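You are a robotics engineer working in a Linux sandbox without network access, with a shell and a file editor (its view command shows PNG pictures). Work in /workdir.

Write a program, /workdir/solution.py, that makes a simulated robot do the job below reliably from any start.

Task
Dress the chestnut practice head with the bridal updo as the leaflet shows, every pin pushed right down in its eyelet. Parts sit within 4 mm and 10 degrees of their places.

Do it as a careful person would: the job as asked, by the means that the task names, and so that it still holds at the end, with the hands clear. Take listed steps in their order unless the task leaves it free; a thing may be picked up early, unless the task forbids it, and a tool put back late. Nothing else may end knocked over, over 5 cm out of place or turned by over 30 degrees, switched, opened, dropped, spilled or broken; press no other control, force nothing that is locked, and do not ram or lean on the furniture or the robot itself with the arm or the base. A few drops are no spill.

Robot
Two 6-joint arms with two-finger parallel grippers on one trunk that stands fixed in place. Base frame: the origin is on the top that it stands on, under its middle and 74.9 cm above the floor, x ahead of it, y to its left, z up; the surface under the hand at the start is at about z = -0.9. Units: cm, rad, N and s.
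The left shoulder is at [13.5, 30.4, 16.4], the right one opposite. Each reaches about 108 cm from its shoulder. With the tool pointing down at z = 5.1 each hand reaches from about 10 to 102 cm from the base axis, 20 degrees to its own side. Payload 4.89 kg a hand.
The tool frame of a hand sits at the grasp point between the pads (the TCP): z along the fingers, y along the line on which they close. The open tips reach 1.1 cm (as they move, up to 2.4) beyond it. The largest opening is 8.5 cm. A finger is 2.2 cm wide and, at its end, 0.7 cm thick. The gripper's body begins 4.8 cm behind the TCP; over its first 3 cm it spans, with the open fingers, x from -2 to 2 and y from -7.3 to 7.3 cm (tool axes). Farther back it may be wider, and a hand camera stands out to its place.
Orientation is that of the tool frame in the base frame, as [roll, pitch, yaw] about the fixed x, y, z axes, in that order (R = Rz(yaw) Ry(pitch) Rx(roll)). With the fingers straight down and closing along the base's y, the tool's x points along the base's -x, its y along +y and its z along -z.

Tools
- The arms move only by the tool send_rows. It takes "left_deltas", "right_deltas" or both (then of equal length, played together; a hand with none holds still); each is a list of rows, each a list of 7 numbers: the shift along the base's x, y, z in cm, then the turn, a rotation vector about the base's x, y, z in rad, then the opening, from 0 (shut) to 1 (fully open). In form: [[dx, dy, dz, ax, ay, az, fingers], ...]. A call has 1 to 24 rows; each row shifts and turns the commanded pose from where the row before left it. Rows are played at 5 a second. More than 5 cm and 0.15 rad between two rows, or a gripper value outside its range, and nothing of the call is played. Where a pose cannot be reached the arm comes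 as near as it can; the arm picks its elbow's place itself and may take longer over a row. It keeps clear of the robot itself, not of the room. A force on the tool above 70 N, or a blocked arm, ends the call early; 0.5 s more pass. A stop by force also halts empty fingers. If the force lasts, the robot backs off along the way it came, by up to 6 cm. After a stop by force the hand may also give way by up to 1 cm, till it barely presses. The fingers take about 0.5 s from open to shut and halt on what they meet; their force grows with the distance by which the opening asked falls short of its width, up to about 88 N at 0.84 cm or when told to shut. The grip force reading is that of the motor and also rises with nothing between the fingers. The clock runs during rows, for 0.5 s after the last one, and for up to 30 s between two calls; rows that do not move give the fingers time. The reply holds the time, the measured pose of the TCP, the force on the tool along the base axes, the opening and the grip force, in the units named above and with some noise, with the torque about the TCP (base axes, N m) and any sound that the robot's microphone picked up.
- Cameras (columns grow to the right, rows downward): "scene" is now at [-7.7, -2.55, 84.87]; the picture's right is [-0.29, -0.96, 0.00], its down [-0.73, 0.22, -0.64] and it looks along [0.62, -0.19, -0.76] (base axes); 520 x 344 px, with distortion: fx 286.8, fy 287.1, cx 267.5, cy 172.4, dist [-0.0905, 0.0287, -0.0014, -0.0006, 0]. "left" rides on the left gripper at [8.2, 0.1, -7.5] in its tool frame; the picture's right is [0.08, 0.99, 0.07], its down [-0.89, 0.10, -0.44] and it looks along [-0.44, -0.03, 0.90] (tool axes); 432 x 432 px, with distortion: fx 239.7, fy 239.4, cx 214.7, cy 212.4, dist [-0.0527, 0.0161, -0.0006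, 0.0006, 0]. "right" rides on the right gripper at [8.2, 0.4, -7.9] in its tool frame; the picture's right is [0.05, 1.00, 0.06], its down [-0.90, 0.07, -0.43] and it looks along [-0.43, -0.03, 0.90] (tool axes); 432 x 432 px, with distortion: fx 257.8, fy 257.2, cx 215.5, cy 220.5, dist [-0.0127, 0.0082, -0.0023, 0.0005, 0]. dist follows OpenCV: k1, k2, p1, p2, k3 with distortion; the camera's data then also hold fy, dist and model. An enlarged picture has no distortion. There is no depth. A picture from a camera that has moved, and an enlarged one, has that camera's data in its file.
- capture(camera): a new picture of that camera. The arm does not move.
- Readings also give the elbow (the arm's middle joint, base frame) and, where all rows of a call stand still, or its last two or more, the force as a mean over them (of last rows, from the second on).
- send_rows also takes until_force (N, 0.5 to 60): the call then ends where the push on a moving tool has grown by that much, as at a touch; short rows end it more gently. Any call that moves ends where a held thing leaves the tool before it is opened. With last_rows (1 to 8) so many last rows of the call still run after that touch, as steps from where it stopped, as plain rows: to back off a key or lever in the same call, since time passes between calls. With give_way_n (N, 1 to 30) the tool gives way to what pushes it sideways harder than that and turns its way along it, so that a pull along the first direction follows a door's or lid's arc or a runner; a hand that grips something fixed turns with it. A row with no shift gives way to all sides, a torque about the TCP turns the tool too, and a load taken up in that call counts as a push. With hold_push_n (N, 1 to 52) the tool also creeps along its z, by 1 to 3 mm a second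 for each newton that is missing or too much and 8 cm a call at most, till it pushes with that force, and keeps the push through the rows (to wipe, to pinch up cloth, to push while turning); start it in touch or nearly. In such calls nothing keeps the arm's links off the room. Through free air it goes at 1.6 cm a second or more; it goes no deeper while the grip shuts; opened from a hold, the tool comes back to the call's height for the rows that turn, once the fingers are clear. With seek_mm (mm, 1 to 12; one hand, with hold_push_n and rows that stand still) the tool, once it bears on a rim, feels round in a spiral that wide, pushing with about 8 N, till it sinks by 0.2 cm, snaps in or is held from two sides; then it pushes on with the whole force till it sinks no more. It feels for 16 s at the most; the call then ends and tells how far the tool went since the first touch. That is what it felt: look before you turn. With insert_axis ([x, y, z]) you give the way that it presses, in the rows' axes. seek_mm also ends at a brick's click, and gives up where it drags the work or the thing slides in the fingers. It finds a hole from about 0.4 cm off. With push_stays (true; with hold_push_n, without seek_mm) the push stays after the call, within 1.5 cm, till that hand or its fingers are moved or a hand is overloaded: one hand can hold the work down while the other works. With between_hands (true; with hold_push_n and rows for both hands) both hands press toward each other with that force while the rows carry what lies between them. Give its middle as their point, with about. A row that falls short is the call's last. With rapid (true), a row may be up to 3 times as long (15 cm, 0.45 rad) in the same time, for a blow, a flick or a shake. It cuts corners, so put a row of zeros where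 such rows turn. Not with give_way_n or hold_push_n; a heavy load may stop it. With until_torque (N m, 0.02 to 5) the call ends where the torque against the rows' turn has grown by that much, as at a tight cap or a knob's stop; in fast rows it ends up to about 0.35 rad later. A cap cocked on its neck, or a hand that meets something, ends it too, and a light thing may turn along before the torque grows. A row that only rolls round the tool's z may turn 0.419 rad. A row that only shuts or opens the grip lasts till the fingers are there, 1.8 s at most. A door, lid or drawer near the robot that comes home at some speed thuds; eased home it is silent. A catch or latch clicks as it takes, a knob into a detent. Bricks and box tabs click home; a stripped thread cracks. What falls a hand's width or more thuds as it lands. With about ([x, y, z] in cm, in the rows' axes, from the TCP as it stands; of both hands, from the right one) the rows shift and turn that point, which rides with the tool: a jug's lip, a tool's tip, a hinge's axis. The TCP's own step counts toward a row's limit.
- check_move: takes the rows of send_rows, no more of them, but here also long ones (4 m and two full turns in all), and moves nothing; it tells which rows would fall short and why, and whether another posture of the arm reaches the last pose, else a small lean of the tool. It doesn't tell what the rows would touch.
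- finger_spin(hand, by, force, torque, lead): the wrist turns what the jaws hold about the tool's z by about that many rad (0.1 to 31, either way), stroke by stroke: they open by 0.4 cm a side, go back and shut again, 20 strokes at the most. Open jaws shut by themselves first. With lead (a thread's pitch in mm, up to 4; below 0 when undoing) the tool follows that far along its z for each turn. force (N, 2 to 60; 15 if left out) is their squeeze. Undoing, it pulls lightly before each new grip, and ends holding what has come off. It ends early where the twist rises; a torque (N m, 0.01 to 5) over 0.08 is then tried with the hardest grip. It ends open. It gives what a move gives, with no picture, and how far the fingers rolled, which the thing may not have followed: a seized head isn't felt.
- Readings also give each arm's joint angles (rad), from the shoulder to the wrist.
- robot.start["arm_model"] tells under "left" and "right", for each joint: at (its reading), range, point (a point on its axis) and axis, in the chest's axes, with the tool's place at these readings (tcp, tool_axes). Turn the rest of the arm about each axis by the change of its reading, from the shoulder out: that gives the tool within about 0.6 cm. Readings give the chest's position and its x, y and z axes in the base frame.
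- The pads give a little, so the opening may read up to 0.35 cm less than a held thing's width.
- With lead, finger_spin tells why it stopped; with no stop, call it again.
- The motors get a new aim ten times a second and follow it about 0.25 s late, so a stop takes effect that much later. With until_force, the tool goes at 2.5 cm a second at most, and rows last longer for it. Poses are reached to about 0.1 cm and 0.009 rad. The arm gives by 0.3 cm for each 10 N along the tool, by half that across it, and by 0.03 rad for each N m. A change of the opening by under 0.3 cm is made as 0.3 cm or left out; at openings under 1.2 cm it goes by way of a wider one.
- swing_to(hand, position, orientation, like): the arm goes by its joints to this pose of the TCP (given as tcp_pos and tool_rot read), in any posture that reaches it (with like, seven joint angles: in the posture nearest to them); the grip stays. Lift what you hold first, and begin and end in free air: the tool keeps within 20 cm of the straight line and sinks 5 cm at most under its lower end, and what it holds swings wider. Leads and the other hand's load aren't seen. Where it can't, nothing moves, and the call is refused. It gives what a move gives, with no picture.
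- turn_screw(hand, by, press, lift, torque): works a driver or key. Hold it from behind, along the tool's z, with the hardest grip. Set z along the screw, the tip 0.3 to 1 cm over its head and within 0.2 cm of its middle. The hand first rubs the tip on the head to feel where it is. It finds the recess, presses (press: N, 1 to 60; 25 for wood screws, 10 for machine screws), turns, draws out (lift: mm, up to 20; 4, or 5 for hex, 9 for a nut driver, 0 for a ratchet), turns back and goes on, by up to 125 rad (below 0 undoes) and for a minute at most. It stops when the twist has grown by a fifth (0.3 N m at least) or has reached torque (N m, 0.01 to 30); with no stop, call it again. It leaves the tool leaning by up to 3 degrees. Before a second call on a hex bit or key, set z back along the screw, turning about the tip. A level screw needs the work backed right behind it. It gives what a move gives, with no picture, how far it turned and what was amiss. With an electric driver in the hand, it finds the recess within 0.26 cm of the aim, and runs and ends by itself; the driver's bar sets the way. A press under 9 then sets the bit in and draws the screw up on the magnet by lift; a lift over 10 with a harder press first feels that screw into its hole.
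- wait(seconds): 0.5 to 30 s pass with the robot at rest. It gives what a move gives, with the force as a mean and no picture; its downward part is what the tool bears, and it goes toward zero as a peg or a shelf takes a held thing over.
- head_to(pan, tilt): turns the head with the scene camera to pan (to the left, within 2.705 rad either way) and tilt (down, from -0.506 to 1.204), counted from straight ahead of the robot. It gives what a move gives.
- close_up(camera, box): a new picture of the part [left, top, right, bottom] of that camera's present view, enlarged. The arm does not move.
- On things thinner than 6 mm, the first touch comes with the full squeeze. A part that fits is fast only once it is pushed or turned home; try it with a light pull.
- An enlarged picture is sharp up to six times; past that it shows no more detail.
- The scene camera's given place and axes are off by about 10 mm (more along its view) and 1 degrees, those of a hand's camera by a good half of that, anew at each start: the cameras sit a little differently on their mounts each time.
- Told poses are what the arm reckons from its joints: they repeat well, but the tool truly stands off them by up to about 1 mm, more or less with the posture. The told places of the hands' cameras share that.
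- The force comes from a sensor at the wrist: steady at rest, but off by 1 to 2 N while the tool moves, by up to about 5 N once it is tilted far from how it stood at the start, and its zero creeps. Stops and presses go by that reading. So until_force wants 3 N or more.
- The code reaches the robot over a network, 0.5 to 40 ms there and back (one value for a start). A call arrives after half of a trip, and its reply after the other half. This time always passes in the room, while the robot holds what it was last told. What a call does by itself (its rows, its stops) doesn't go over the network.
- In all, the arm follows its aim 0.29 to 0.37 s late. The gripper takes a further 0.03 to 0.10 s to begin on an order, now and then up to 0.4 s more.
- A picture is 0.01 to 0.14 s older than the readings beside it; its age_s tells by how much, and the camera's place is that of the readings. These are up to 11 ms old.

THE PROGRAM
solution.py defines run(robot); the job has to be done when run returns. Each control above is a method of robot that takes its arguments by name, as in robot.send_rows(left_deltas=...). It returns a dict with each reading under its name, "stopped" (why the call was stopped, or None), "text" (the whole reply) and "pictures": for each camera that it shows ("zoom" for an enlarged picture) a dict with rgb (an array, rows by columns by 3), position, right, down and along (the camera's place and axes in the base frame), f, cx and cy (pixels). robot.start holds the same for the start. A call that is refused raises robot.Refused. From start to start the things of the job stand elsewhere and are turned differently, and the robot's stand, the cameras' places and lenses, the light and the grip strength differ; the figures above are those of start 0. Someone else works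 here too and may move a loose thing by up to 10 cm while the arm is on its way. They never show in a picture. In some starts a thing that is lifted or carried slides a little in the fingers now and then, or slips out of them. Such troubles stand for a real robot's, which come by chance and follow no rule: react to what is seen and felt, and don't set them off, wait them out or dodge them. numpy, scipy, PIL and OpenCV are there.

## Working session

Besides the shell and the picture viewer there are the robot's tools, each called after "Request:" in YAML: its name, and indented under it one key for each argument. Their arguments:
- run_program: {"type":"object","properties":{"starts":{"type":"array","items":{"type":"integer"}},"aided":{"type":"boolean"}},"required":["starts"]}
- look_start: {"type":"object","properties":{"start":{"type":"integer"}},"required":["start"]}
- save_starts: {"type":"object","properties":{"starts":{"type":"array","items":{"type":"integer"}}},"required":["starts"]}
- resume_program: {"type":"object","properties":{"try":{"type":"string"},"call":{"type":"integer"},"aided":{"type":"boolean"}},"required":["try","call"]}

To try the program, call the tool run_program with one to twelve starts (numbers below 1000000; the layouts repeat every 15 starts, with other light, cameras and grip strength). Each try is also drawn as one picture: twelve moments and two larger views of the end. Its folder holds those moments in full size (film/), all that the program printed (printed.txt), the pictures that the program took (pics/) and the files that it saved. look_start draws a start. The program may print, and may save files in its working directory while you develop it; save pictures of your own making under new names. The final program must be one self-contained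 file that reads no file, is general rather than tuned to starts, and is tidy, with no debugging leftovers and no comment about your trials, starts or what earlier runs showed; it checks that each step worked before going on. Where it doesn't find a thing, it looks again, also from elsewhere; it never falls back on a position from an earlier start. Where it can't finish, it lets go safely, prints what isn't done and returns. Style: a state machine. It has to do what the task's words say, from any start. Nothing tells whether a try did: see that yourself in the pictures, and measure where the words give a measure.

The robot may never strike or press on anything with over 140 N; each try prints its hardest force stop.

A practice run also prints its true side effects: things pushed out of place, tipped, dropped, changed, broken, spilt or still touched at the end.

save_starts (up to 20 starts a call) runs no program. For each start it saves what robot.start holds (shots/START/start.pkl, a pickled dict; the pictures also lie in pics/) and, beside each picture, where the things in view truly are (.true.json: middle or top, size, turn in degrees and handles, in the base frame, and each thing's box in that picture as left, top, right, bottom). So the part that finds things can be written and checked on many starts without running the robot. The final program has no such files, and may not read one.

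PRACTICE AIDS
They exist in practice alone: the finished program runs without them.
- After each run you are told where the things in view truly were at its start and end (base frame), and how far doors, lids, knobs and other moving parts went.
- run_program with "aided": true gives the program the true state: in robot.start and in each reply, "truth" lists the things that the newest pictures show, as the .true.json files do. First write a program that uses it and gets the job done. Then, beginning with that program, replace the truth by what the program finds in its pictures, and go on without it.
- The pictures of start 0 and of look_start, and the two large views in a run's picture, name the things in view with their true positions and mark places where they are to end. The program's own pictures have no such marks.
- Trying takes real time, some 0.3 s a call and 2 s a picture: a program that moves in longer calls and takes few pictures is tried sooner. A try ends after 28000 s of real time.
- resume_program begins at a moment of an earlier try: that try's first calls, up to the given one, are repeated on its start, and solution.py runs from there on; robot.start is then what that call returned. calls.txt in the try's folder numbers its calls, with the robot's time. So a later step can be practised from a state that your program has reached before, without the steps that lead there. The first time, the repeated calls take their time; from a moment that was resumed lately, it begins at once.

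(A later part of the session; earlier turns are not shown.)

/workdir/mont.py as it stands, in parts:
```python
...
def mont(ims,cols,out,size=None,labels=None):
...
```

View /workdir/tmp/a.png

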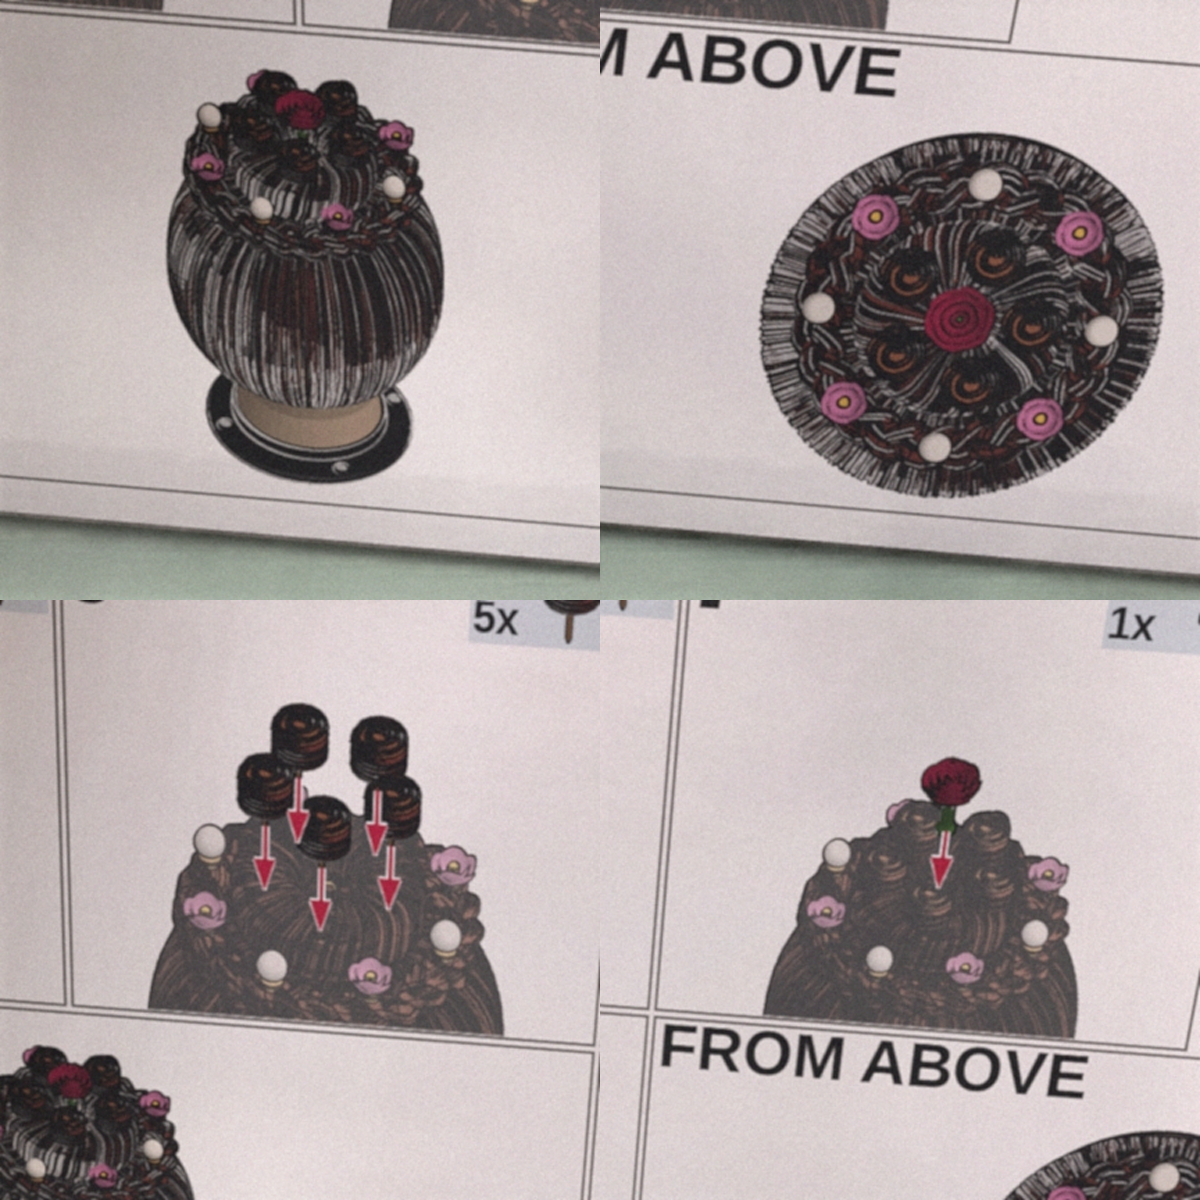

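View /workdir/tmp/b.png

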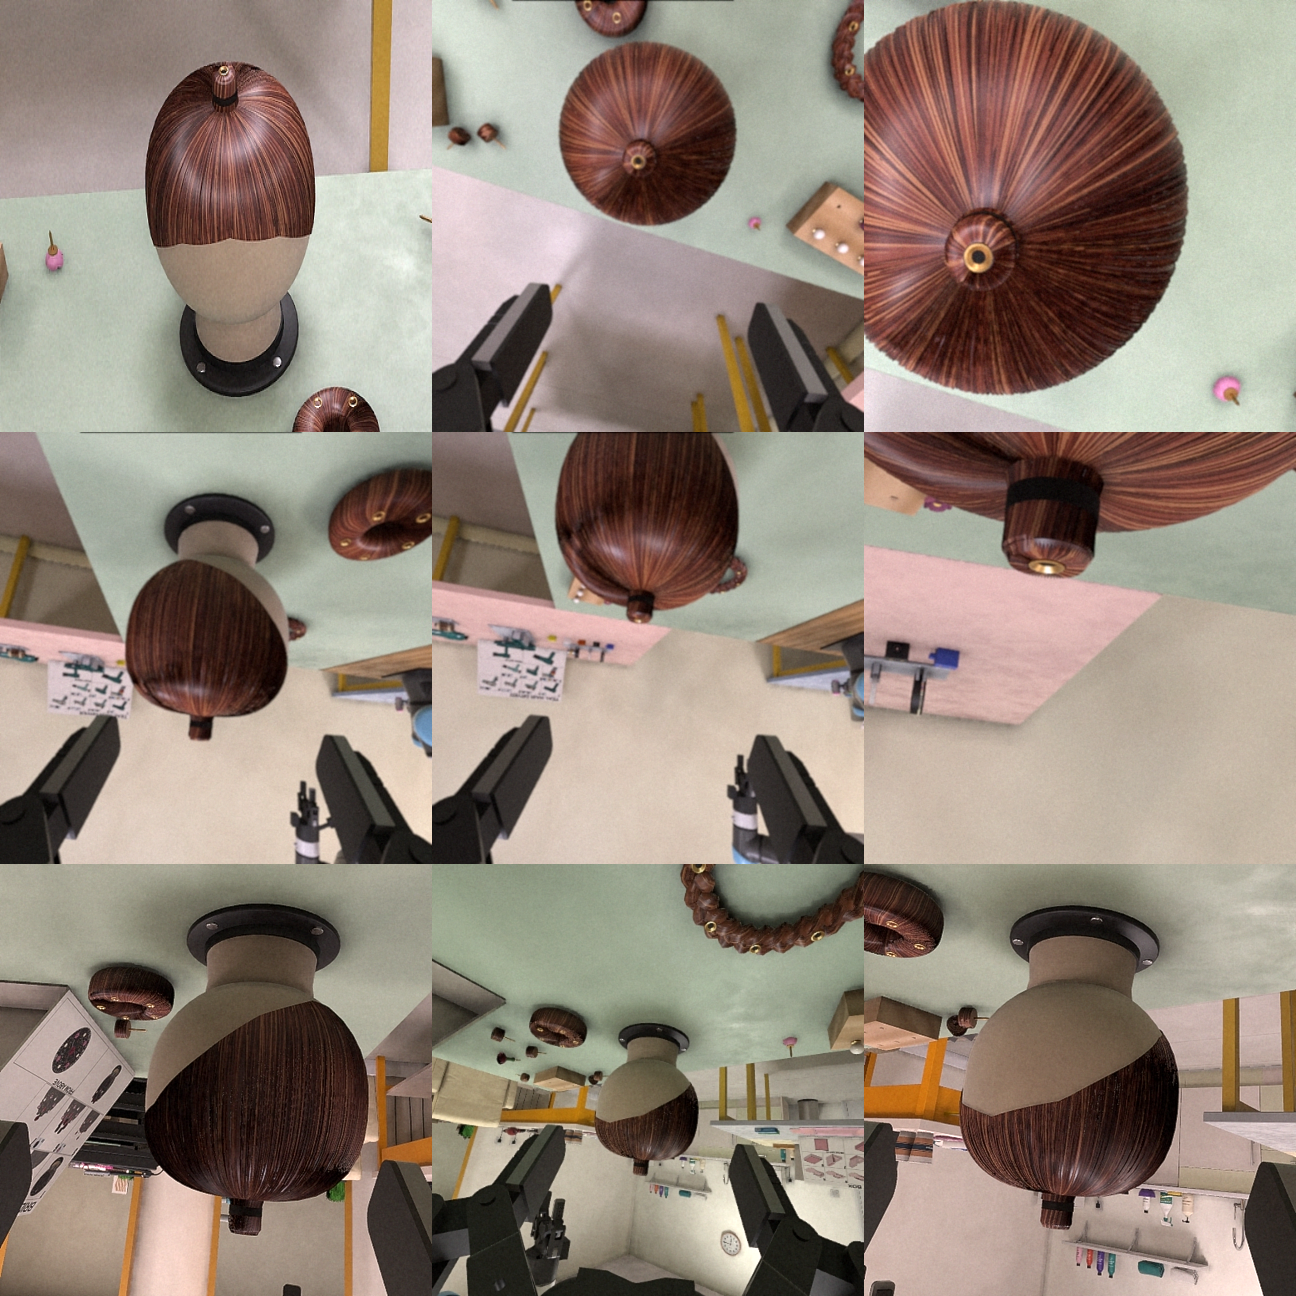

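```bash
cd /workdir
cat > src/a_core.py <<'EOF'
"""Dresses the practice head with the bridal updo.

Units are cm, rad and N; all places are in the robot's base frame unless a name says otherwise.
"""
import itertools

import cv2
import numpy as np
from scipy import ndimage, optimize
from scipy.spatial.transform import Rotation

HANDS = ("left", "right")
UP = np.array([0.0, 0.0, 1.0])
TOOL_DOWN = np.diag([-1.0, 1.0, -1.0])
MAX_OPENING = 8.5
FINGER_HALF_WIDTH = 1.1
FINGER_THICKNESS = 0.7


class Setback(Exception):
    """A step did not work out; the state machine decides how to go on."""


# ---------------------------------------------------------------- small geometry

def unit(v):
    v = np.asarray(v, float)
    return v / np.maximum(np.linalg.norm(v, axis=-1, keepdims=True), 1e-12)


def norm(v):
    return np.linalg.norm(v, axis=-1)


def dot(a, b):
    return np.sum(a * b, axis=-1)


def turn(axis, angle):
    """Rotation matrices about an axis, one for each angle."""
    return Rotation.from_rotvec(unit(axis) * np.asarray(angle, float)[..., None]).as_matrix()


def heading(angle):
    """Level unit vectors at these angles from the base's x."""
    angle = np.asarray(angle, float)
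    return np.stack([np.cos(angle), np.sin(angle), np.zeros_like(angle)], -1)


def bearing(v):
    return np.arctan2(v[..., 1], v[..., 0])


def wrap(angle, period=2 * np.pi):
    return (angle + period / 2) % period - period / 2


def angle_between(a, b):
    return np.arccos(np.clip(dot(unit(a), unit(b)), -1, 1))


def across(axis):
    """Two unit vectors square to an axis and to each other; the first is level."""
    first = np.cross(UP, axis) if abs(axis[2]) < 0.999 else np.cross([0, 1.0, 0], axis)
    return unit(first), unit(np.cross(axis, first))


def grid(*ranges):
    """All combinations of the values, as one flat array for each range."""
    return [g.ravel() for g in np.meshgrid(*ranges, indexing="ij")]


def other(hand):
    return HANDS[1 - HANDS.index(hand)]


# ---------------------------------------------------------------- obstacles

class Box:
    def __init__(self, centre, axes, size):
        self.centre, self.axes = np.asarray(centre, float), np.asarray(axes, float)
        self.half = np.asarray(size, float) / 2
        self.reach = norm(self.half)

    def distance(self, points):
        out = np.abs((points - self.centre) @ self.axes) - self.half
        return norm(np.maximum(out, 0)) + np.minimum(out.max(-1), 0)

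    def corners(self):
        return self.centre + (np.array(list(itertools.product((-1, 1), repeat=3))) * self.half) @ self.axes.T


class Cylinder:
    def __init__(self, start, end, radius, rounding=0.0):
        start, end = np.asarray(start, float), np.asarray(end, float)
        self.centre, self.axis, self.half = (start + end) / 2, unit(end - start), norm(end - start) / 2
        self.radius, self.rounding = radius, rounding
        self.reach = np.hypot(self.half, radius)

    def distance(self, points):
        offset = points - self.centre
        along = offset @ self.axis
        side = np.sqrt(np.maximum(dot(offset, offset) - along ** 2, 0)) - self.radius + self.rounding
        end = np.abs(along) - self.half + self.rounding
        return (np.hypot(np.maximum(side, 0), np.maximum(end, 0))
                + np.minimum(np.maximum(side, end), 0) - self.rounding)


class Balls:
    def __init__(self, centres, radii):
        self.centres, self.radii = centres, radii
        self.centre = centres.mean(0)
        self.reach = (norm(centres - self.centre) + radii).max()

    def distance(self, points):
        squares = dot(points, points)[:, None] - 2 * points @ self.centres.T + dot(self.centres, self.centres)
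        return (np.sqrt(np.maximum(squares, 0)) - self.radii).min(1)


def clearance(centres, radii, obstacles, enough=4.0):
    """The least gap between each set of balls (sets by balls by 3) and the obstacles, up to `enough`."""
    flat = centres.reshape(-1, 3)
    flat_radii = np.tile(radii, len(centres))
    squares = dot(flat, flat)
    gaps = np.full(len(flat), enough)
    for thing in obstacles:
        near = np.flatnonzero(squares - 2 * flat @ thing.centre + thing.centre @ thing.centre
                              < (thing.reach + enough + flat_radii) ** 2)
        if len(near):
            gaps[near] = np.minimum(gaps[near], thing.distance(flat[near]) - flat_radii[near])
    return gaps.reshape(len(centres), len(radii)).min(1)


# ---------------------------------------------------------------- the arm's shape and joints

def tip_reach(opening):
    """How far the fingertips stand beyond the TCP; the fingers swing on a linkage."""
    return np.sqrt(5.7 ** 2 - (opening / 2 - 0.6) ** 2) - 3.28


def hand_balls(opening, fine):
    """Balls (tool frame) that cover the gripper and its camera; `fine` traces the fingertips exactly."""
    half, tip = opening / 2, tip_reach(opening)
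    balls = []
    for side in (-1, 1):
        if fine:
            balls += [(x, side * (half + y), tip - z, 0.0) for x in np.linspace(-1.1, 1.1, 6)
                      for y in (0, FINGER_THICKNESS) for z in (0, 0.4, 0.8, 1.3, 1.9, 2.6, 3.3)]
        else:
            balls += [(0, side * (half + 0.35), tip - z, 1.3) for z in (0.6, 2.2)]
        balls += [(x, side * (half + y), tip - z, r) for x in (-0.6, 0.6)
                  for y, z, r in ((1.0, 4.4, 1.0), (1.3, 5.6, 1.3), (2.2, 6.4, 1.2))]
        balls += [(0, side * (half / 2 + 3.0), -6.3, 2.1), (0, side * 4.0, -8.2, 2.3)]
    balls += [(0, 0, -7.0, 2.8), (0, 0, -10.0, 4.2), (0, 0, -13.0, 4.4)]
    balls += [(5.5, 0, -10.0, 2.2), (8.7, 0, -8.6, 3.2)]
    balls = np.array(balls)
    return balls[:, :3], balls[:, 3]


class Linkage:
    """Closed-form kinematics of one arm, elbow up.

    A posture is (swing, shoulder, elbow, wrist pitch, wrist yaw, roll); all methods take many at once.
    """
    LOW = np.array([-1.7, -0.9, 0.2, -1.05, -1.25, -2.9])
    HIGH = np.array([1.7, 1.6, 2.5, 3.4, 1.25, 2.9])
    WEIGHT = np.array([3.0, 3.0, 1.5, 1.0, 1.0, 0.7])

    def __init__(self, model, chest):
        points, axes = np.array(model["point"]) + chest, unit(model["axis"])
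        side, tool_z = axes[1], np.array(model["tool_axes"][2])
        self.base = points[0]
        self.upper_side, self.fore_side, self.wrist_side = (points[[1, 3, 5]] - self.base) @ side
        self.upper = norm(np.cross(points[3] - points[1], side))
        self.fore = norm(np.cross(points[4] - points[3], side))
        self.wrist = (points[6] - points[5]) @ unit(np.cross(tool_z, side))
        self.tool = (np.array(model["tcp"]) + chest - points[5]) @ tool_z

    def solve(self, places, axes):
        """Postures for tool poses, and which of them exist within the joints' ranges."""
        tool_z = axes[..., 2]
        wrist = places - self.tool * tool_z - self.base
        swing = bearing(wrist) - np.arcsin(np.clip(self.wrist_side / norm(wrist[..., :2]), -1, 1))
        out, side = heading(swing), heading(swing + np.pi / 2)
        link = unit(np.cross(tool_z, side))
        end = wrist - self.wrist * link
        r, h = dot(end, out), end[..., 2]
        elbow = np.arccos(np.clip((r * r + h * h - self.upper ** 2 - self.fore ** 2)
                                  / (2 * self.upper * self.fore), -1, 1))
        shoulder = np.arctan2(r, h) - np.arctan2(self.fore * np.sin(elbow), self.upper + self.fore * np.cos(elbow))
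        pitch = shoulder + elbow - np.arctan2(-link[..., 2], dot(link, out))
        postures = np.stack([swing, shoulder, elbow, pitch, np.arcsin(np.clip(dot(tool_z, side), -1, 1)),
                             np.arctan2(dot(axes[..., 1], link), -dot(axes[..., 0], link))], -1)
        return postures, np.all((postures > self.LOW) & (postures < self.HIGH), -1)

    def _chain(self, postures):
        swing, shoulder, elbow, pitch, yaw, roll = np.moveaxis(postures, -1, 0)[..., None]
        out, side = heading(swing[..., 0]), heading(swing[..., 0] + np.pi / 2)
        bend = shoulder + elbow
        middle = self.base + self.upper * (np.sin(shoulder) * out + np.cos(shoulder) * UP)
        end = middle + self.fore * (np.sin(bend) * out + np.cos(bend) * UP)
        link = np.cos(bend - pitch) * out - np.sin(bend - pitch) * UP
        z = np.cos(yaw) * np.cross(side, link) + np.sin(yaw) * side
        x = -np.cos(roll) * link + np.sin(roll) * np.cross(link, z)
        wrist = end + self.wrist_side * side + self.wrist * link
        return side, middle, end, link, wrist, np.stack([x, np.cross(z, x), z], -1)

    def pose(self, postures):
        *_, wrist, axes = self._chain(postures)
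        return wrist + self.tool * axes[..., 2], axes

    def balls(self, postures):
        """Balls that cover the links, with a little to spare."""
        side, middle, end, link, wrist, axes = self._chain(postures)
        inward = np.sign(self.wrist_side) * side
        balls = [(self.base + (middle - self.base) * t + self.upper_side * side, 6.0)
                 for t in np.linspace(0.35, 0.85, 8)]
        balls += [(middle + d * inward, 6.8) for d in (0, 4, 8, 12, 16)]
        balls += [(middle + (end - middle) * t + self.fore_side * side, 5.8 if t < 0.2 else 4.9)
                  for t in np.linspace(0.08, 0.92, 12)]
        balls += [(end + d * inward, 5.0) for d in (-2.5, 1, 5, 9)]
        balls += [(wrist - d * link, 5.0) for d in (4, 7, 10, 13)]
        balls += [(wrist + d * axes[..., 2], 5.0) for d in (-3, 0, 4, 8)]
        return np.stack([b[0] for b in balls], -2), np.array([b[1] for b in balls])

EOF
cat > src/b_cam.py <<'EOF'

# ---------------------------------------------------------------- pictures

class Picture:
    """One picture with its camera. `fix` is the mount's error: a shift and a turn in the camera's axes."""

    def __init__(self, data, fix):
        self.rgb = np.ascontiguousarray(data["rgb"], dtype=np.uint8)
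        self.told_place = np.array(data["position"], float)
        told = np.stack([data["right"], data["down"], data["along"]], 1)
        self.told_axes = Rotation.from_matrix(told).as_matrix()
        self.focal = np.array([data["f"], data.get("fy", data["f"])], float)
        self.middle = np.array([data["cx"], data["cy"]], float)
        self.size = np.array(self.rgb.shape[1::-1])
        if data.get("dist") is not None:
            self.rgb = self._undistorted(np.array(data["dist"], float))
        self.correct(fix)

    def _undistorted(self, distortion):
        matrix = np.array([[self.focal[0], 0, self.middle[0]], [0, self.focal[1], self.middle[1]], [0, 0, 1]])
        maps = cv2.initUndistortRectifyMap(matrix, distortion, None, matrix, tuple(self.size.tolist()), cv2.CV_32FC1)
        return cv2.remap(self.rgb, *maps, cv2.INTER_LINEAR, borderMode=cv2.BORDER_REPLICATE)

    def correct(self, fix):
        self.place = self.told_place + self.told_axes @ fix[:3]
        self.axes = self.told_axes @ Rotation.from_rotvec(fix[3:]).as_matrix()

    def depth(self, points):
        return (points - self.place) @ self.axes[:, 2]

    def project(self, points):
        local = (points - self.place) @ self.axes
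        return self.middle + self.focal * local[..., :2] / np.maximum(local[..., 2:], 0.1)

    def pixels_per_cm(self, point):
        return self.focal[0] / self.depth(point)

    def ray(self, pixels):
        flat = (np.asarray(pixels, float) - self.middle) / self.focal
        return unit(np.concatenate([flat, np.ones_like(flat[..., :1])], -1) @ self.axes.T)

    def on_plane(self, pixels, point, normal=UP):
        rays = self.ray(pixels)
        return self.place + rays * (((point - self.place) @ normal) / (rays @ normal))[..., None]

    def shows(self, points, border=0):
        pixels = self.project(points)
        return np.all((pixels >= border) & (pixels <= self.size - 1 - border), -1) & (self.depth(points) > 1)


def sample(image, pixels):
    """Bilinear values of a float image at pixels (any shape by 2)."""
    flat = pixels.reshape(-1, 2).astype(np.float32)
    padded = np.concatenate([flat, np.zeros((-len(flat) % 256, 2), np.float32)]).reshape(-1, 256, 2)
    values = cv2.remap(image, padded, None, cv2.INTER_LINEAR, borderMode=cv2.BORDER_REPLICATE)
    return values.reshape((-1,) + image.shape[2:])[:len(flat)].reshape(pixels.shape[:-1] + image.shape[2:])


def meet(origins, rays):
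    """The point nearest to several rays, and its greatest distance from one."""
    origins, rays = np.asarray(origins), np.asarray(rays)
    off_ray = np.eye(3) - rays[:, :, None] * rays[:, None, :]
    point = np.linalg.lstsq(off_ray.sum(0), np.einsum("nij,nj->i", off_ray, origins), rcond=None)[0]
    return point, norm(np.einsum("nij,nj->ni", off_ray, point - origins)).max()

EOF
cat > src/f_arm.py <<'EOF'

# ---------------------------------------------------------------- one arm

class Arm:
    """Moves one arm round the obstacles and works its gripper and camera."""

    def __init__(self, robot, hand, surroundings):
        self.robot, self.hand, self.surroundings = robot, hand, surroundings
        self.linkage = Linkage(robot.start["arm_model"][hand], np.array(robot.start["chest position"]))
        self.partner = None
        self.load = np.zeros((0, 4))
        self.fix = np.zeros(6)
        self.random = np.random.default_rng(0)
        self._read(robot.start)
        self.grip = min(self.opening, MAX_OPENING)
        self.lens = {k: v for k, v in robot.start["pictures"][hand].items() if k != "rgb"}
        first = Picture(robot.start["pictures"][hand], self.fix)
        self.picture_size = first.size
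        self.mount_place = (first.place - self.place) @ self.axes
        self.mount_axes = self.axes.T @ first.axes

    def _read(self, reply):
        self.place = np.array(reply[self.hand + "_tcp_pos"], float)
        self.axes = Rotation.from_euler("xyz", reply[self.hand + "_tool_rot"]).as_matrix()
        self.force = np.array(reply[self.hand + "_wrist_force"], float)
        self.opening = float(reply[self.hand + "_gripper_width"])
        self.posture = self.linkage.solve(self.place, self.axes)[0]
        self.stopped = reply["stopped"]

    # -- what is in the way

    def body(self, posture=None):
        """This arm as obstacles for the other one."""
        posture = self.posture if posture is None else posture
        place, axes = self.linkage.pose(posture)
        centres, radii = hand_balls(self.opening, False)
        links, link_radii = self.linkage.balls(posture)
        return [Balls(place + centres @ axes.T, radii + 1.5), Balls(links[:20], link_radii[:20] + 2),
                Balls(links[20:], link_radii[20:] + 2)]

    def gaps(self, postures, obstacles, opening=None, fine=False):
        """The clearance of the whole arm in each posture; the load counts unless `fine`."""
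        centres, radii = hand_balls(self.opening if opening is None else opening, fine)
        if not fine:
            centres, radii = np.vstack([centres, self.load[:, :3]]), np.r_[radii, self.load[:, 3]]
        gaps = clearance(*self.linkage.balls(postures), obstacles)
        free = np.flatnonzero(gaps > -1)
        places, axes = self.linkage.pose(postures[free])
        hand = places[:, None] + centres @ axes.transpose(0, 2, 1)
        gaps[free] = np.minimum(gaps[free], clearance(hand, radii, obstacles))
        return gaps

    def rate(self, places, axes, obstacles, opening=None, fine=False):
        """Postures and clearances for tool poses; a pose out of reach has a clearance of minus infinity."""
        postures, reached = self.linkage.solve(places, axes)
        gaps = np.full(len(postures), -np.inf)
        gaps[reached] = self.gaps(postures[reached], obstacles, opening, fine)
        return postures, gaps

    def effort(self, postures):
        return norm((postures - self.posture) * Linkage.WEIGHT)

    # -- planning

    def _route(self, goal, margin=1.5):
        """Postures that lead from here to the goal, clear of everything."""
        obstacles = self.surroundings() + self.partner.body()
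        ends = np.stack([self.posture, goal])
        end_gaps = self.gaps(ends, obstacles) - 0.15

        def free(a, b):
            steps = np.linspace(a, b, int(norm((b - a) * Linkage.WEIGHT) / 0.05) + 2)
            leeway = (end_gaps + 2.5 * norm((steps[:, None] - ends) * Linkage.WEIGHT)).min(1)
            return bool(np.all(self.gaps(steps, obstacles) >= np.minimum(margin, leeway)))

        if free(*ends):
            return list(ends)
        route = self._grow_trees(ends, free)
        route = [q for a, b in zip(route, route[1:]) for q in (a, (a + b) / 2)] + [goal]
        short, at = [route[0]], 0
        while at < len(route) - 1:
            at = next(k for k in range(len(route) - 1, at, -1) if k == at + 1 or free(route[at], route[k]))
            short.append(route[at])
        return short

    def _grow_trees(self, ends, free):
        """Grows a random tree of free postures from each end until the two join."""
        trees = [[[ends[0]]], [[ends[1]]]]
        spread = np.array([0.25, 0.3, 0.4, 0.5, 0.4, 0.4])
        for step in range(1200):
            near, far = trees[step % 2], trees[1 - step % 2]
            aim = ends[0] + (ends[1] - ends[0]) * self.random.uniform(-0.1, 1.1) + self.random.normal(size=6) * spread
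            aim = np.clip(aim - [0, 0.25, 0, 0, 0, 0], Linkage.LOW, Linkage.HIGH)
            branch = min(near, key=lambda b: norm((b[-1] - aim) * Linkage.WEIGHT))
            stride = self.random.uniform(0.15, 1.0) / norm((aim - branch[-1]) * Linkage.WEIGHT)
            new = branch[-1] + (aim - branch[-1]) * min(1.0, stride)
            if not free(branch[-1], new):
                continue
            near.append(branch + [new])
            facing = min(far, key=lambda b: norm((b[-1] - new) * Linkage.WEIGHT))
            if free(new, facing[-1]):
                route = near[-1] + facing[::-1]
                return route if step % 2 == 0 else route[::-1]
        raise Setback(f"the {self.hand} arm finds no free way")

    # -- moving

    def _play(self, rows, **options):
        for first in range(0, len(rows), 24):
            batch = [[float(v) for v in row] for row in rows[first:first + 24]]
            reply = self.robot.send_rows(**{self.hand + "_deltas": batch}, **options)
            self._read(reply)
            if self.stopped:
                break
        return reply

    def _row(self, shift=(0, 0, 0), rotation=(0, 0, 0)):
        return [*shift, *rotation, np.clip(self.grip / MAX_OPENING, 0, 1)]

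    def travel(self, goal):
        """Goes to a posture through free air."""
        pace = 0.65 if len(self.load) else 0.9
        for _ in range(3):
            route = self._route(goal)
            dense = np.vstack([np.linspace(a, b, 200) for a, b in zip(route, route[1:])])
            places, axes = self.linkage.pose(dense)
            turns = Rotation.from_matrix(axes[1:] @ axes[:-1].transpose(0, 2, 1)).magnitude()
            spent = np.r_[0, np.cumsum(np.maximum(norm(np.diff(places, axis=0)) / 5, turns / 0.15))] / pace
            speeds = np.r_[0.4, np.ones(int(spent[-1]) + 1), 0.4]
            marks = np.r_[0, np.cumsum(speeds)] * spent[-1] / speeds.sum()
            places, axes = self.linkage.pose(np.stack([np.interp(marks, spent, q) for q in dense.T], 1))
            turns = Rotation.from_matrix(axes[1:] @ axes[:-1].transpose(0, 2, 1)).as_rotvec()
            self._play([self._row(s, t) for s, t in zip(np.diff(places, axis=0), turns)])
            if self.stopped:
                raise Setback(f"the {self.hand} arm was stopped: {self.stopped}")
            if norm(self.place - places[-1]) < 1.0:
                return
        raise Setback(f"the {self.hand} arm fell short")

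    def slide(self, place, axes=None, step=2.0, **options):
        """Goes straight to a pose, `step` cm a row."""
        shift = place - self.place
        rotation = np.zeros(3) if axes is None else Rotation.from_matrix(axes @ self.axes.T).as_rotvec()
        count = int(max(norm(shift) / step, norm(rotation) / 0.1)) + 1
        return self._play([self._row(shift / count, rotation / count)] * count, **options)

    def set_grip(self, opening):
        self.grip = float(np.clip(opening, 0, MAX_OPENING))
        self._play([self._row()])

    # -- looking

    def camera_pose(self, place, axes):
        """Where the camera truly is when the tool is at this pose."""
        return (place + axes @ (self.mount_place + self.mount_axes @ self.fix[:3]),
                axes @ self.mount_axes @ Rotation.from_rotvec(self.fix[3:]).as_matrix())

    def viewpoints(self, target, sights, distances, aim=(0.0, -0.2)):
        """Free postures that see the target along the given lines of sight, at `aim` (tangents) in the picture.

        Returns the postures and, for each, the index of its line of sight.
        """
        index, rolls = grid(np.arange(len(sights)), np.arange(0, 2 * np.pi, np.pi / 9))
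        eye, eye_axes = self.camera_pose(np.zeros(3), np.eye(3))
        line = eye_axes @ unit([*aim, 1.0])
        frames = np.array([np.stack([*across(s), s], 1) for s in sights])
        axes = frames[index] @ turn(UP, rolls) @ np.stack([*across(line), line])
        places = target - (sights * np.reshape(distances, (-1, 1)))[index] - axes @ eye
        postures, gaps = self.rate(places, axes, self.surroundings() + self.partner.body())
        good = (gaps > 1.5) & (postures[:, 2] > 0.35)
        return postures[good], index[good]

    def capture(self):
        return Picture(self.robot.capture(camera=self.hand)["pictures"][self.hand], self.fix)

    def close_up(self, target, width):
        """An enlarged picture, about `width` cm wide at the target."""
        eye, eye_axes = self.camera_pose(self.place, self.axes)
        return enlarged(self.robot, self.hand, self.lens, self.picture_size, (target - eye) @ eye_axes, width, self.fix)


def enlarged(robot, camera, lens, size, local, width, fix):
    """An enlarged picture round a point that is given in the camera's axes."""
    flat = local[:2] / max(local[2], 1.0)
    k1, k2 = lens["dist"][:2] if lens.get("dist") is not None else (0, 0)
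    pixel = lens["f"] * flat * (1 + k1 * (flat @ flat) + k2 * (flat @ flat) ** 2) + [lens["cx"], lens["cy"]]
    half = np.clip(width / 2 * lens["f"] / max(local[2], 1.0), size.min() / 12, size.min() / 2 - 1)
    pixel = np.clip(pixel, half, size - half)
    box = [int(round(v)) for v in (*(pixel - half), *(pixel + half))]
    return Picture(robot.close_up(camera=camera, box=box)["pictures"]["zoom"], fix)

EOF
cat > src/dbg.py <<'EOF'

import pickle, time, os
class Spy:
    """debug wrapper: logs every call and reply"""
    def __init__(s, robot):
        s._r = robot; s.start = robot.start; s.Refused = robot.Refused; s.log = []; s.tag = ''; s.truth = robot.start.get('truth'); s.n=0; s.last=robot.start
        s._add('start', {}, robot.start)
    def _add(s, name, kw, rep):
        rec = dict(rep)
        rec['pictures'] = {c: dict(p, rgb=cv2.imencode('.jpg', np.ascontiguousarray(p['rgb'][:, :, ::-1]), [cv2.IMWRITE_JPEG_QUALITY, 97, cv2.IMWRITE_JPEG_SAMPLING_FACTOR, cv2.IMWRITE_JPEG_SAMPLING_FACTOR_444])[1].tobytes()) for c, p in rep.get('pictures', {}).items()}
        with open('log%02d.pkl' % (s.n//100), 'ab') as f: pickle.dump((s.n, s.tag, name, kw, rec, time.time()), f)
        s.n+=1
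    def __getattr__(s, name):
        fn = getattr(s._r, name)
        def call(**kw):
            rep = fn(**kw)
            s._add(name, kw, rep); s.last = rep
            if rep.get('truth'): s.truth = rep['truth']
            return rep
        return call
EOF
cat > src/x1.py <<'EOF'

def run(robot):
    robot = Spy(robot)
    obst = [Box([60,0,-10.0],np.eye(3),[300,300,20]), Box([75,0,14],np.eye(3),[84,160,30])]
    arms = {h: Arm(robot,h,lambda: list(obst)) for h in HANDS}
    for h in HANDS: arms[h].partner = arms[other(h)]
    for h,s in (('left',1),('right',-1)):
        a = arms[h]
        print(a.posture, robot.start[h+'_joint angles'])
        a.travel(np.array([s*0.9,-0.1,1.45,1.35,0,0]))
        print(a.place)
    robot.head_to(pan=0.0, tilt=0.85)
    robot.tag='scene'
    robot.capture(camera='scene')
    for box in ([60,80,280,226],[240,80,460,226]):
        robot.close_up(camera='scene', box=box)
    for h,s in (('left',1),('right',-1)):
        a = arms[h]
        for eye,tg in (((55,48,48),(68,44,0)),((55,12,48),(68,14,0)),((84,16,46),(78,14,0)),((90,44,46),(78,42,0))):
            eye=np.array(eye)*[1,s,1]; tg=np.array(tg)*[1,s,1.]
            eyes = np.array([eye+[-d,s*d*0.3,0] for d in (0,3,6,9,12,16,20)])
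            q,i = a.viewpoints(tg, unit(tg-eyes), norm(tg-eyes), aim=(0,-0.28))
            k = np.argmin(i*5+a.effort(q))
            a.travel(q[k]); robot.tag='survey'
            p=a.capture(); print(h,i[k],q[k].round(2),p.place)
        a.travel(np.array([s*0.9,-0.1,1.45,1.35,0,0]))
    lf = [t for t in robot.truth if t['name']=='leaflet']
    a=arms['right']
    c = np.array([46,-30,13.])
    sights = unit(np.array([[-1,0,-k] for k in (0.8,1,1.3,1.6)]))
    q,i=a.viewpoints(c,sights,[42]*4)
    k=np.argmin(i*2+abs(q[:,5])*3); a.travel(q[k]); robot.tag='leaflet'
    a.close_up(c,50)
EOF
cat > build.sh <<'EOF'
#!/bin/bash
# usage: build.sh extra files...
cd /workdir; cat src/[a-h]_*.py "$@" > solution.py; python3 -m py_compile solution.py
EOF
chmod +x build.sh; ./build.sh src/dbg.py src/x1.py
```

```text
(no output)
```

Request:
run_program:
  starts: [4]
  aided: true

```text
start 4: the program ran to its end; ended at 43 s after 26 calls; force stops 0; side effects: none; picture: runs/006_start4/film.png
truly, at the start (base frame, cm): hair bun middle [73.4, -16.9, 1.3], turned 151.0 degrees; plait ring middle [58.7, 24.8, 0.7], turned 122.0 degrees; pin curl middle [91.1, 3.9, 1.8], turned 125.0 degrees; pin curl middle [96.1, 1.1, 1.8], turned -73.0 degrees; pin curl middle [85.0, -0.1, 1.8], turned -163.0 degrees; pin curl middle [79.6, -29.9, 1.8], turned -45.0 degrees; pin curl middle [91.3, -4.2, 1.8], turned -155.0 degrees; pearl pin middle [86.6, 42.6, 2.9], turned 119.0 degrees; blossom pin middle [82.4, 40.2, 2.7], turned 64.0 degrees; rose pin middle [83.1, -20.7, 0.5], turned -177.0 degrees; leaflet middle [53.6, -23.4, 12.8], turned 92.0 degrees
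truly, at the end (base frame, cm): hair bun middle [73.4, -16.9, 1.3], turned 151.0 degrees; plait ring middle [58.7, 24.8, 0.7], turned 122.0 degrees; pin curl middle [91.1, 3.9, 1.8], turned 125.0 degrees; pin curl middle [96.1, 1.1, 1.8], turned -73.0 degrees; pin curl middle [85.0, -0.1, 1.8], turned -163.0 degrees; pin curl middle [79.6, -29.9, 1.8], turned -45.0 degrees; pin curl middle [91.3, -4.2, 1.8], turned -155.0 degrees; pearl pin middle [86.6, 42.6, 2.9], turned 119.0 degrees; blossom pin middle [82.4, 40.2, 2.7], turned 64.0 degrees; pearl pin middle [84.3, 46.7, 2.9], turned -179.0 degrees; blossom pin middle [78.5, 42.3, 2.7], turned -174.0 degrees; pearl pin middle [82.0, 50.8, 2.9], turned 177.0 degrees; blossom pin middle [77.8, 48.5, 2.7], turned 158.0 degrees; pearl pin middle [79.6, 54.9, 2.9], turned 17.0 degrees; blossom pin middle [72.9, 52.5, 2.7], turned 134.0 degrees; rose pin middle [83.1, -20.7, 0.5], turned -177.0 degrees
[-3.67417582e-01 -2.26879055e-01  1.39196878e+00  1.16523589e+00
 -3.80218898e-04 -3.67010264e-01] [0.368, -0.225, 0.0, 1.391, 1.164, 1.571, 0.367]
[43.87 68.15 43.04]
[ 1.76708363e-01  2.50312941e-01  9.84403328e-01  1.23464482e+00
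 -4.01032210e-04  1.76301031e-01] [0.176, 0.25, 0.0, 0.984, 1.234, 1.571, 0.176]
[ 43.83 -68.18  43.12]
left 0 [ 0.63 -0.05  1.57  1.64 -0.33 -0.87] [55.05 47.97 48.04]
left 0 [-0.17  0.05  1.47  1.78 -0.03 -1.4 ] [54.94 11.9  48.  ]
left 0 [-0.08  0.69  0.56  1.23 -0.09 -2.55] [84.   16.04 45.99]
left 1 [ 0.27  0.73  0.45  1.08 -0.04 -2.53] [86.98 44.88 46.1 ]
right 0 [-0.65 -0.04  1.55  1.51  0.39  0.94] [ 55.1  -47.83  47.96]
right 0 [0.13 0.03 1.48 1.71 0.15 1.5 ] [ 55.   -11.96  47.98]
right 0 [0.07 0.6  0.73 1.39 0.19 2.69] [ 83.96 -16.03  46.06]
right 1 [-0.28  0.63  0.65  1.25  0.15  2.67] [ 87.04 -44.9   45.99]
```

```bash
cd /workdir; cat > logs.py <<'EOF'
import pickle,glob,cv2,numpy as np,os
def load(run, pics=True):
    out=[]
    for fn in sorted(glob.glob(run+'/log[0-9]*.pkl')):
        with open(fn,'rb') as f:
            while True:
                try: n,tag,name,kw,rec,t=pickle.load(f)
                except EOFError: break
                if pics:
                    for p in rec['pictures'].values(): p['rgb']=cv2.imdecode(np.frombuffer(p['rgb'],np.uint8),1)[:,:,::-1].copy()
                out.append(dict(n=n,tag=tag,name=name,kw=kw,rep=rec,t=t,pic=(list(rec['pictures'].values()) or [None])[0]))
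    return out
def src(*extra):
    ns={}
    for f in sorted(glob.glob('/workdir/src/[a-h]_*.py'))+list(extra): exec(compile(open(f).read(),f,'exec'),ns)
    return ns
EOF
python3 - <<'EOF'
from logs import *; from mont import mont
L=load('runs/006_start4')
print([(l['name'][:4],round(l['t']-p['t'],1),l['rep'].get('time_s')) for p,l in zip(L,L[1:])])
mont([l['pic']['rgb'][:,:,::-1] for l in L if l['tag'] in('survey','leaflet') and l['pic']],3,'tmp/a.png')
mont([l['pic']['rgb'][:,:,::-1] for l in L if l['tag']=='scene' and l['pic']],3,'tmp/b.png')
EOF
```

```text
[('send', 2.1, 3.8), ('send', 2.2, 7.5), ('head', 0.8, 8.6), ('capt', 0.4, None), ('clos', 0.4, None), ('clos', 0.3, None), ('send', 1.4, 11.0), ('capt', 0.4, None), ('send', 1.7, 14.0), ('capt', 0.6, None), ('send', 1.8, 17.2), ('capt', 0.5, None), ('send', 1.5, 19.8), ('capt', 0.6, None), ('send', 2.4, 24.0), ('send', 1.4, 26.3), ('capt', 0.7, None), ('send', 1.6, 29.1), ('capt', 0.5, None), ('send', 1.9, 32.3), ('capt', 0.7, None), ('send', 1.6, 34.9), ('capt', 0.5, None), ('send', 2.6, 39.3), ('send', 2.1, 42.6), ('clos', 0.6, None)]
```

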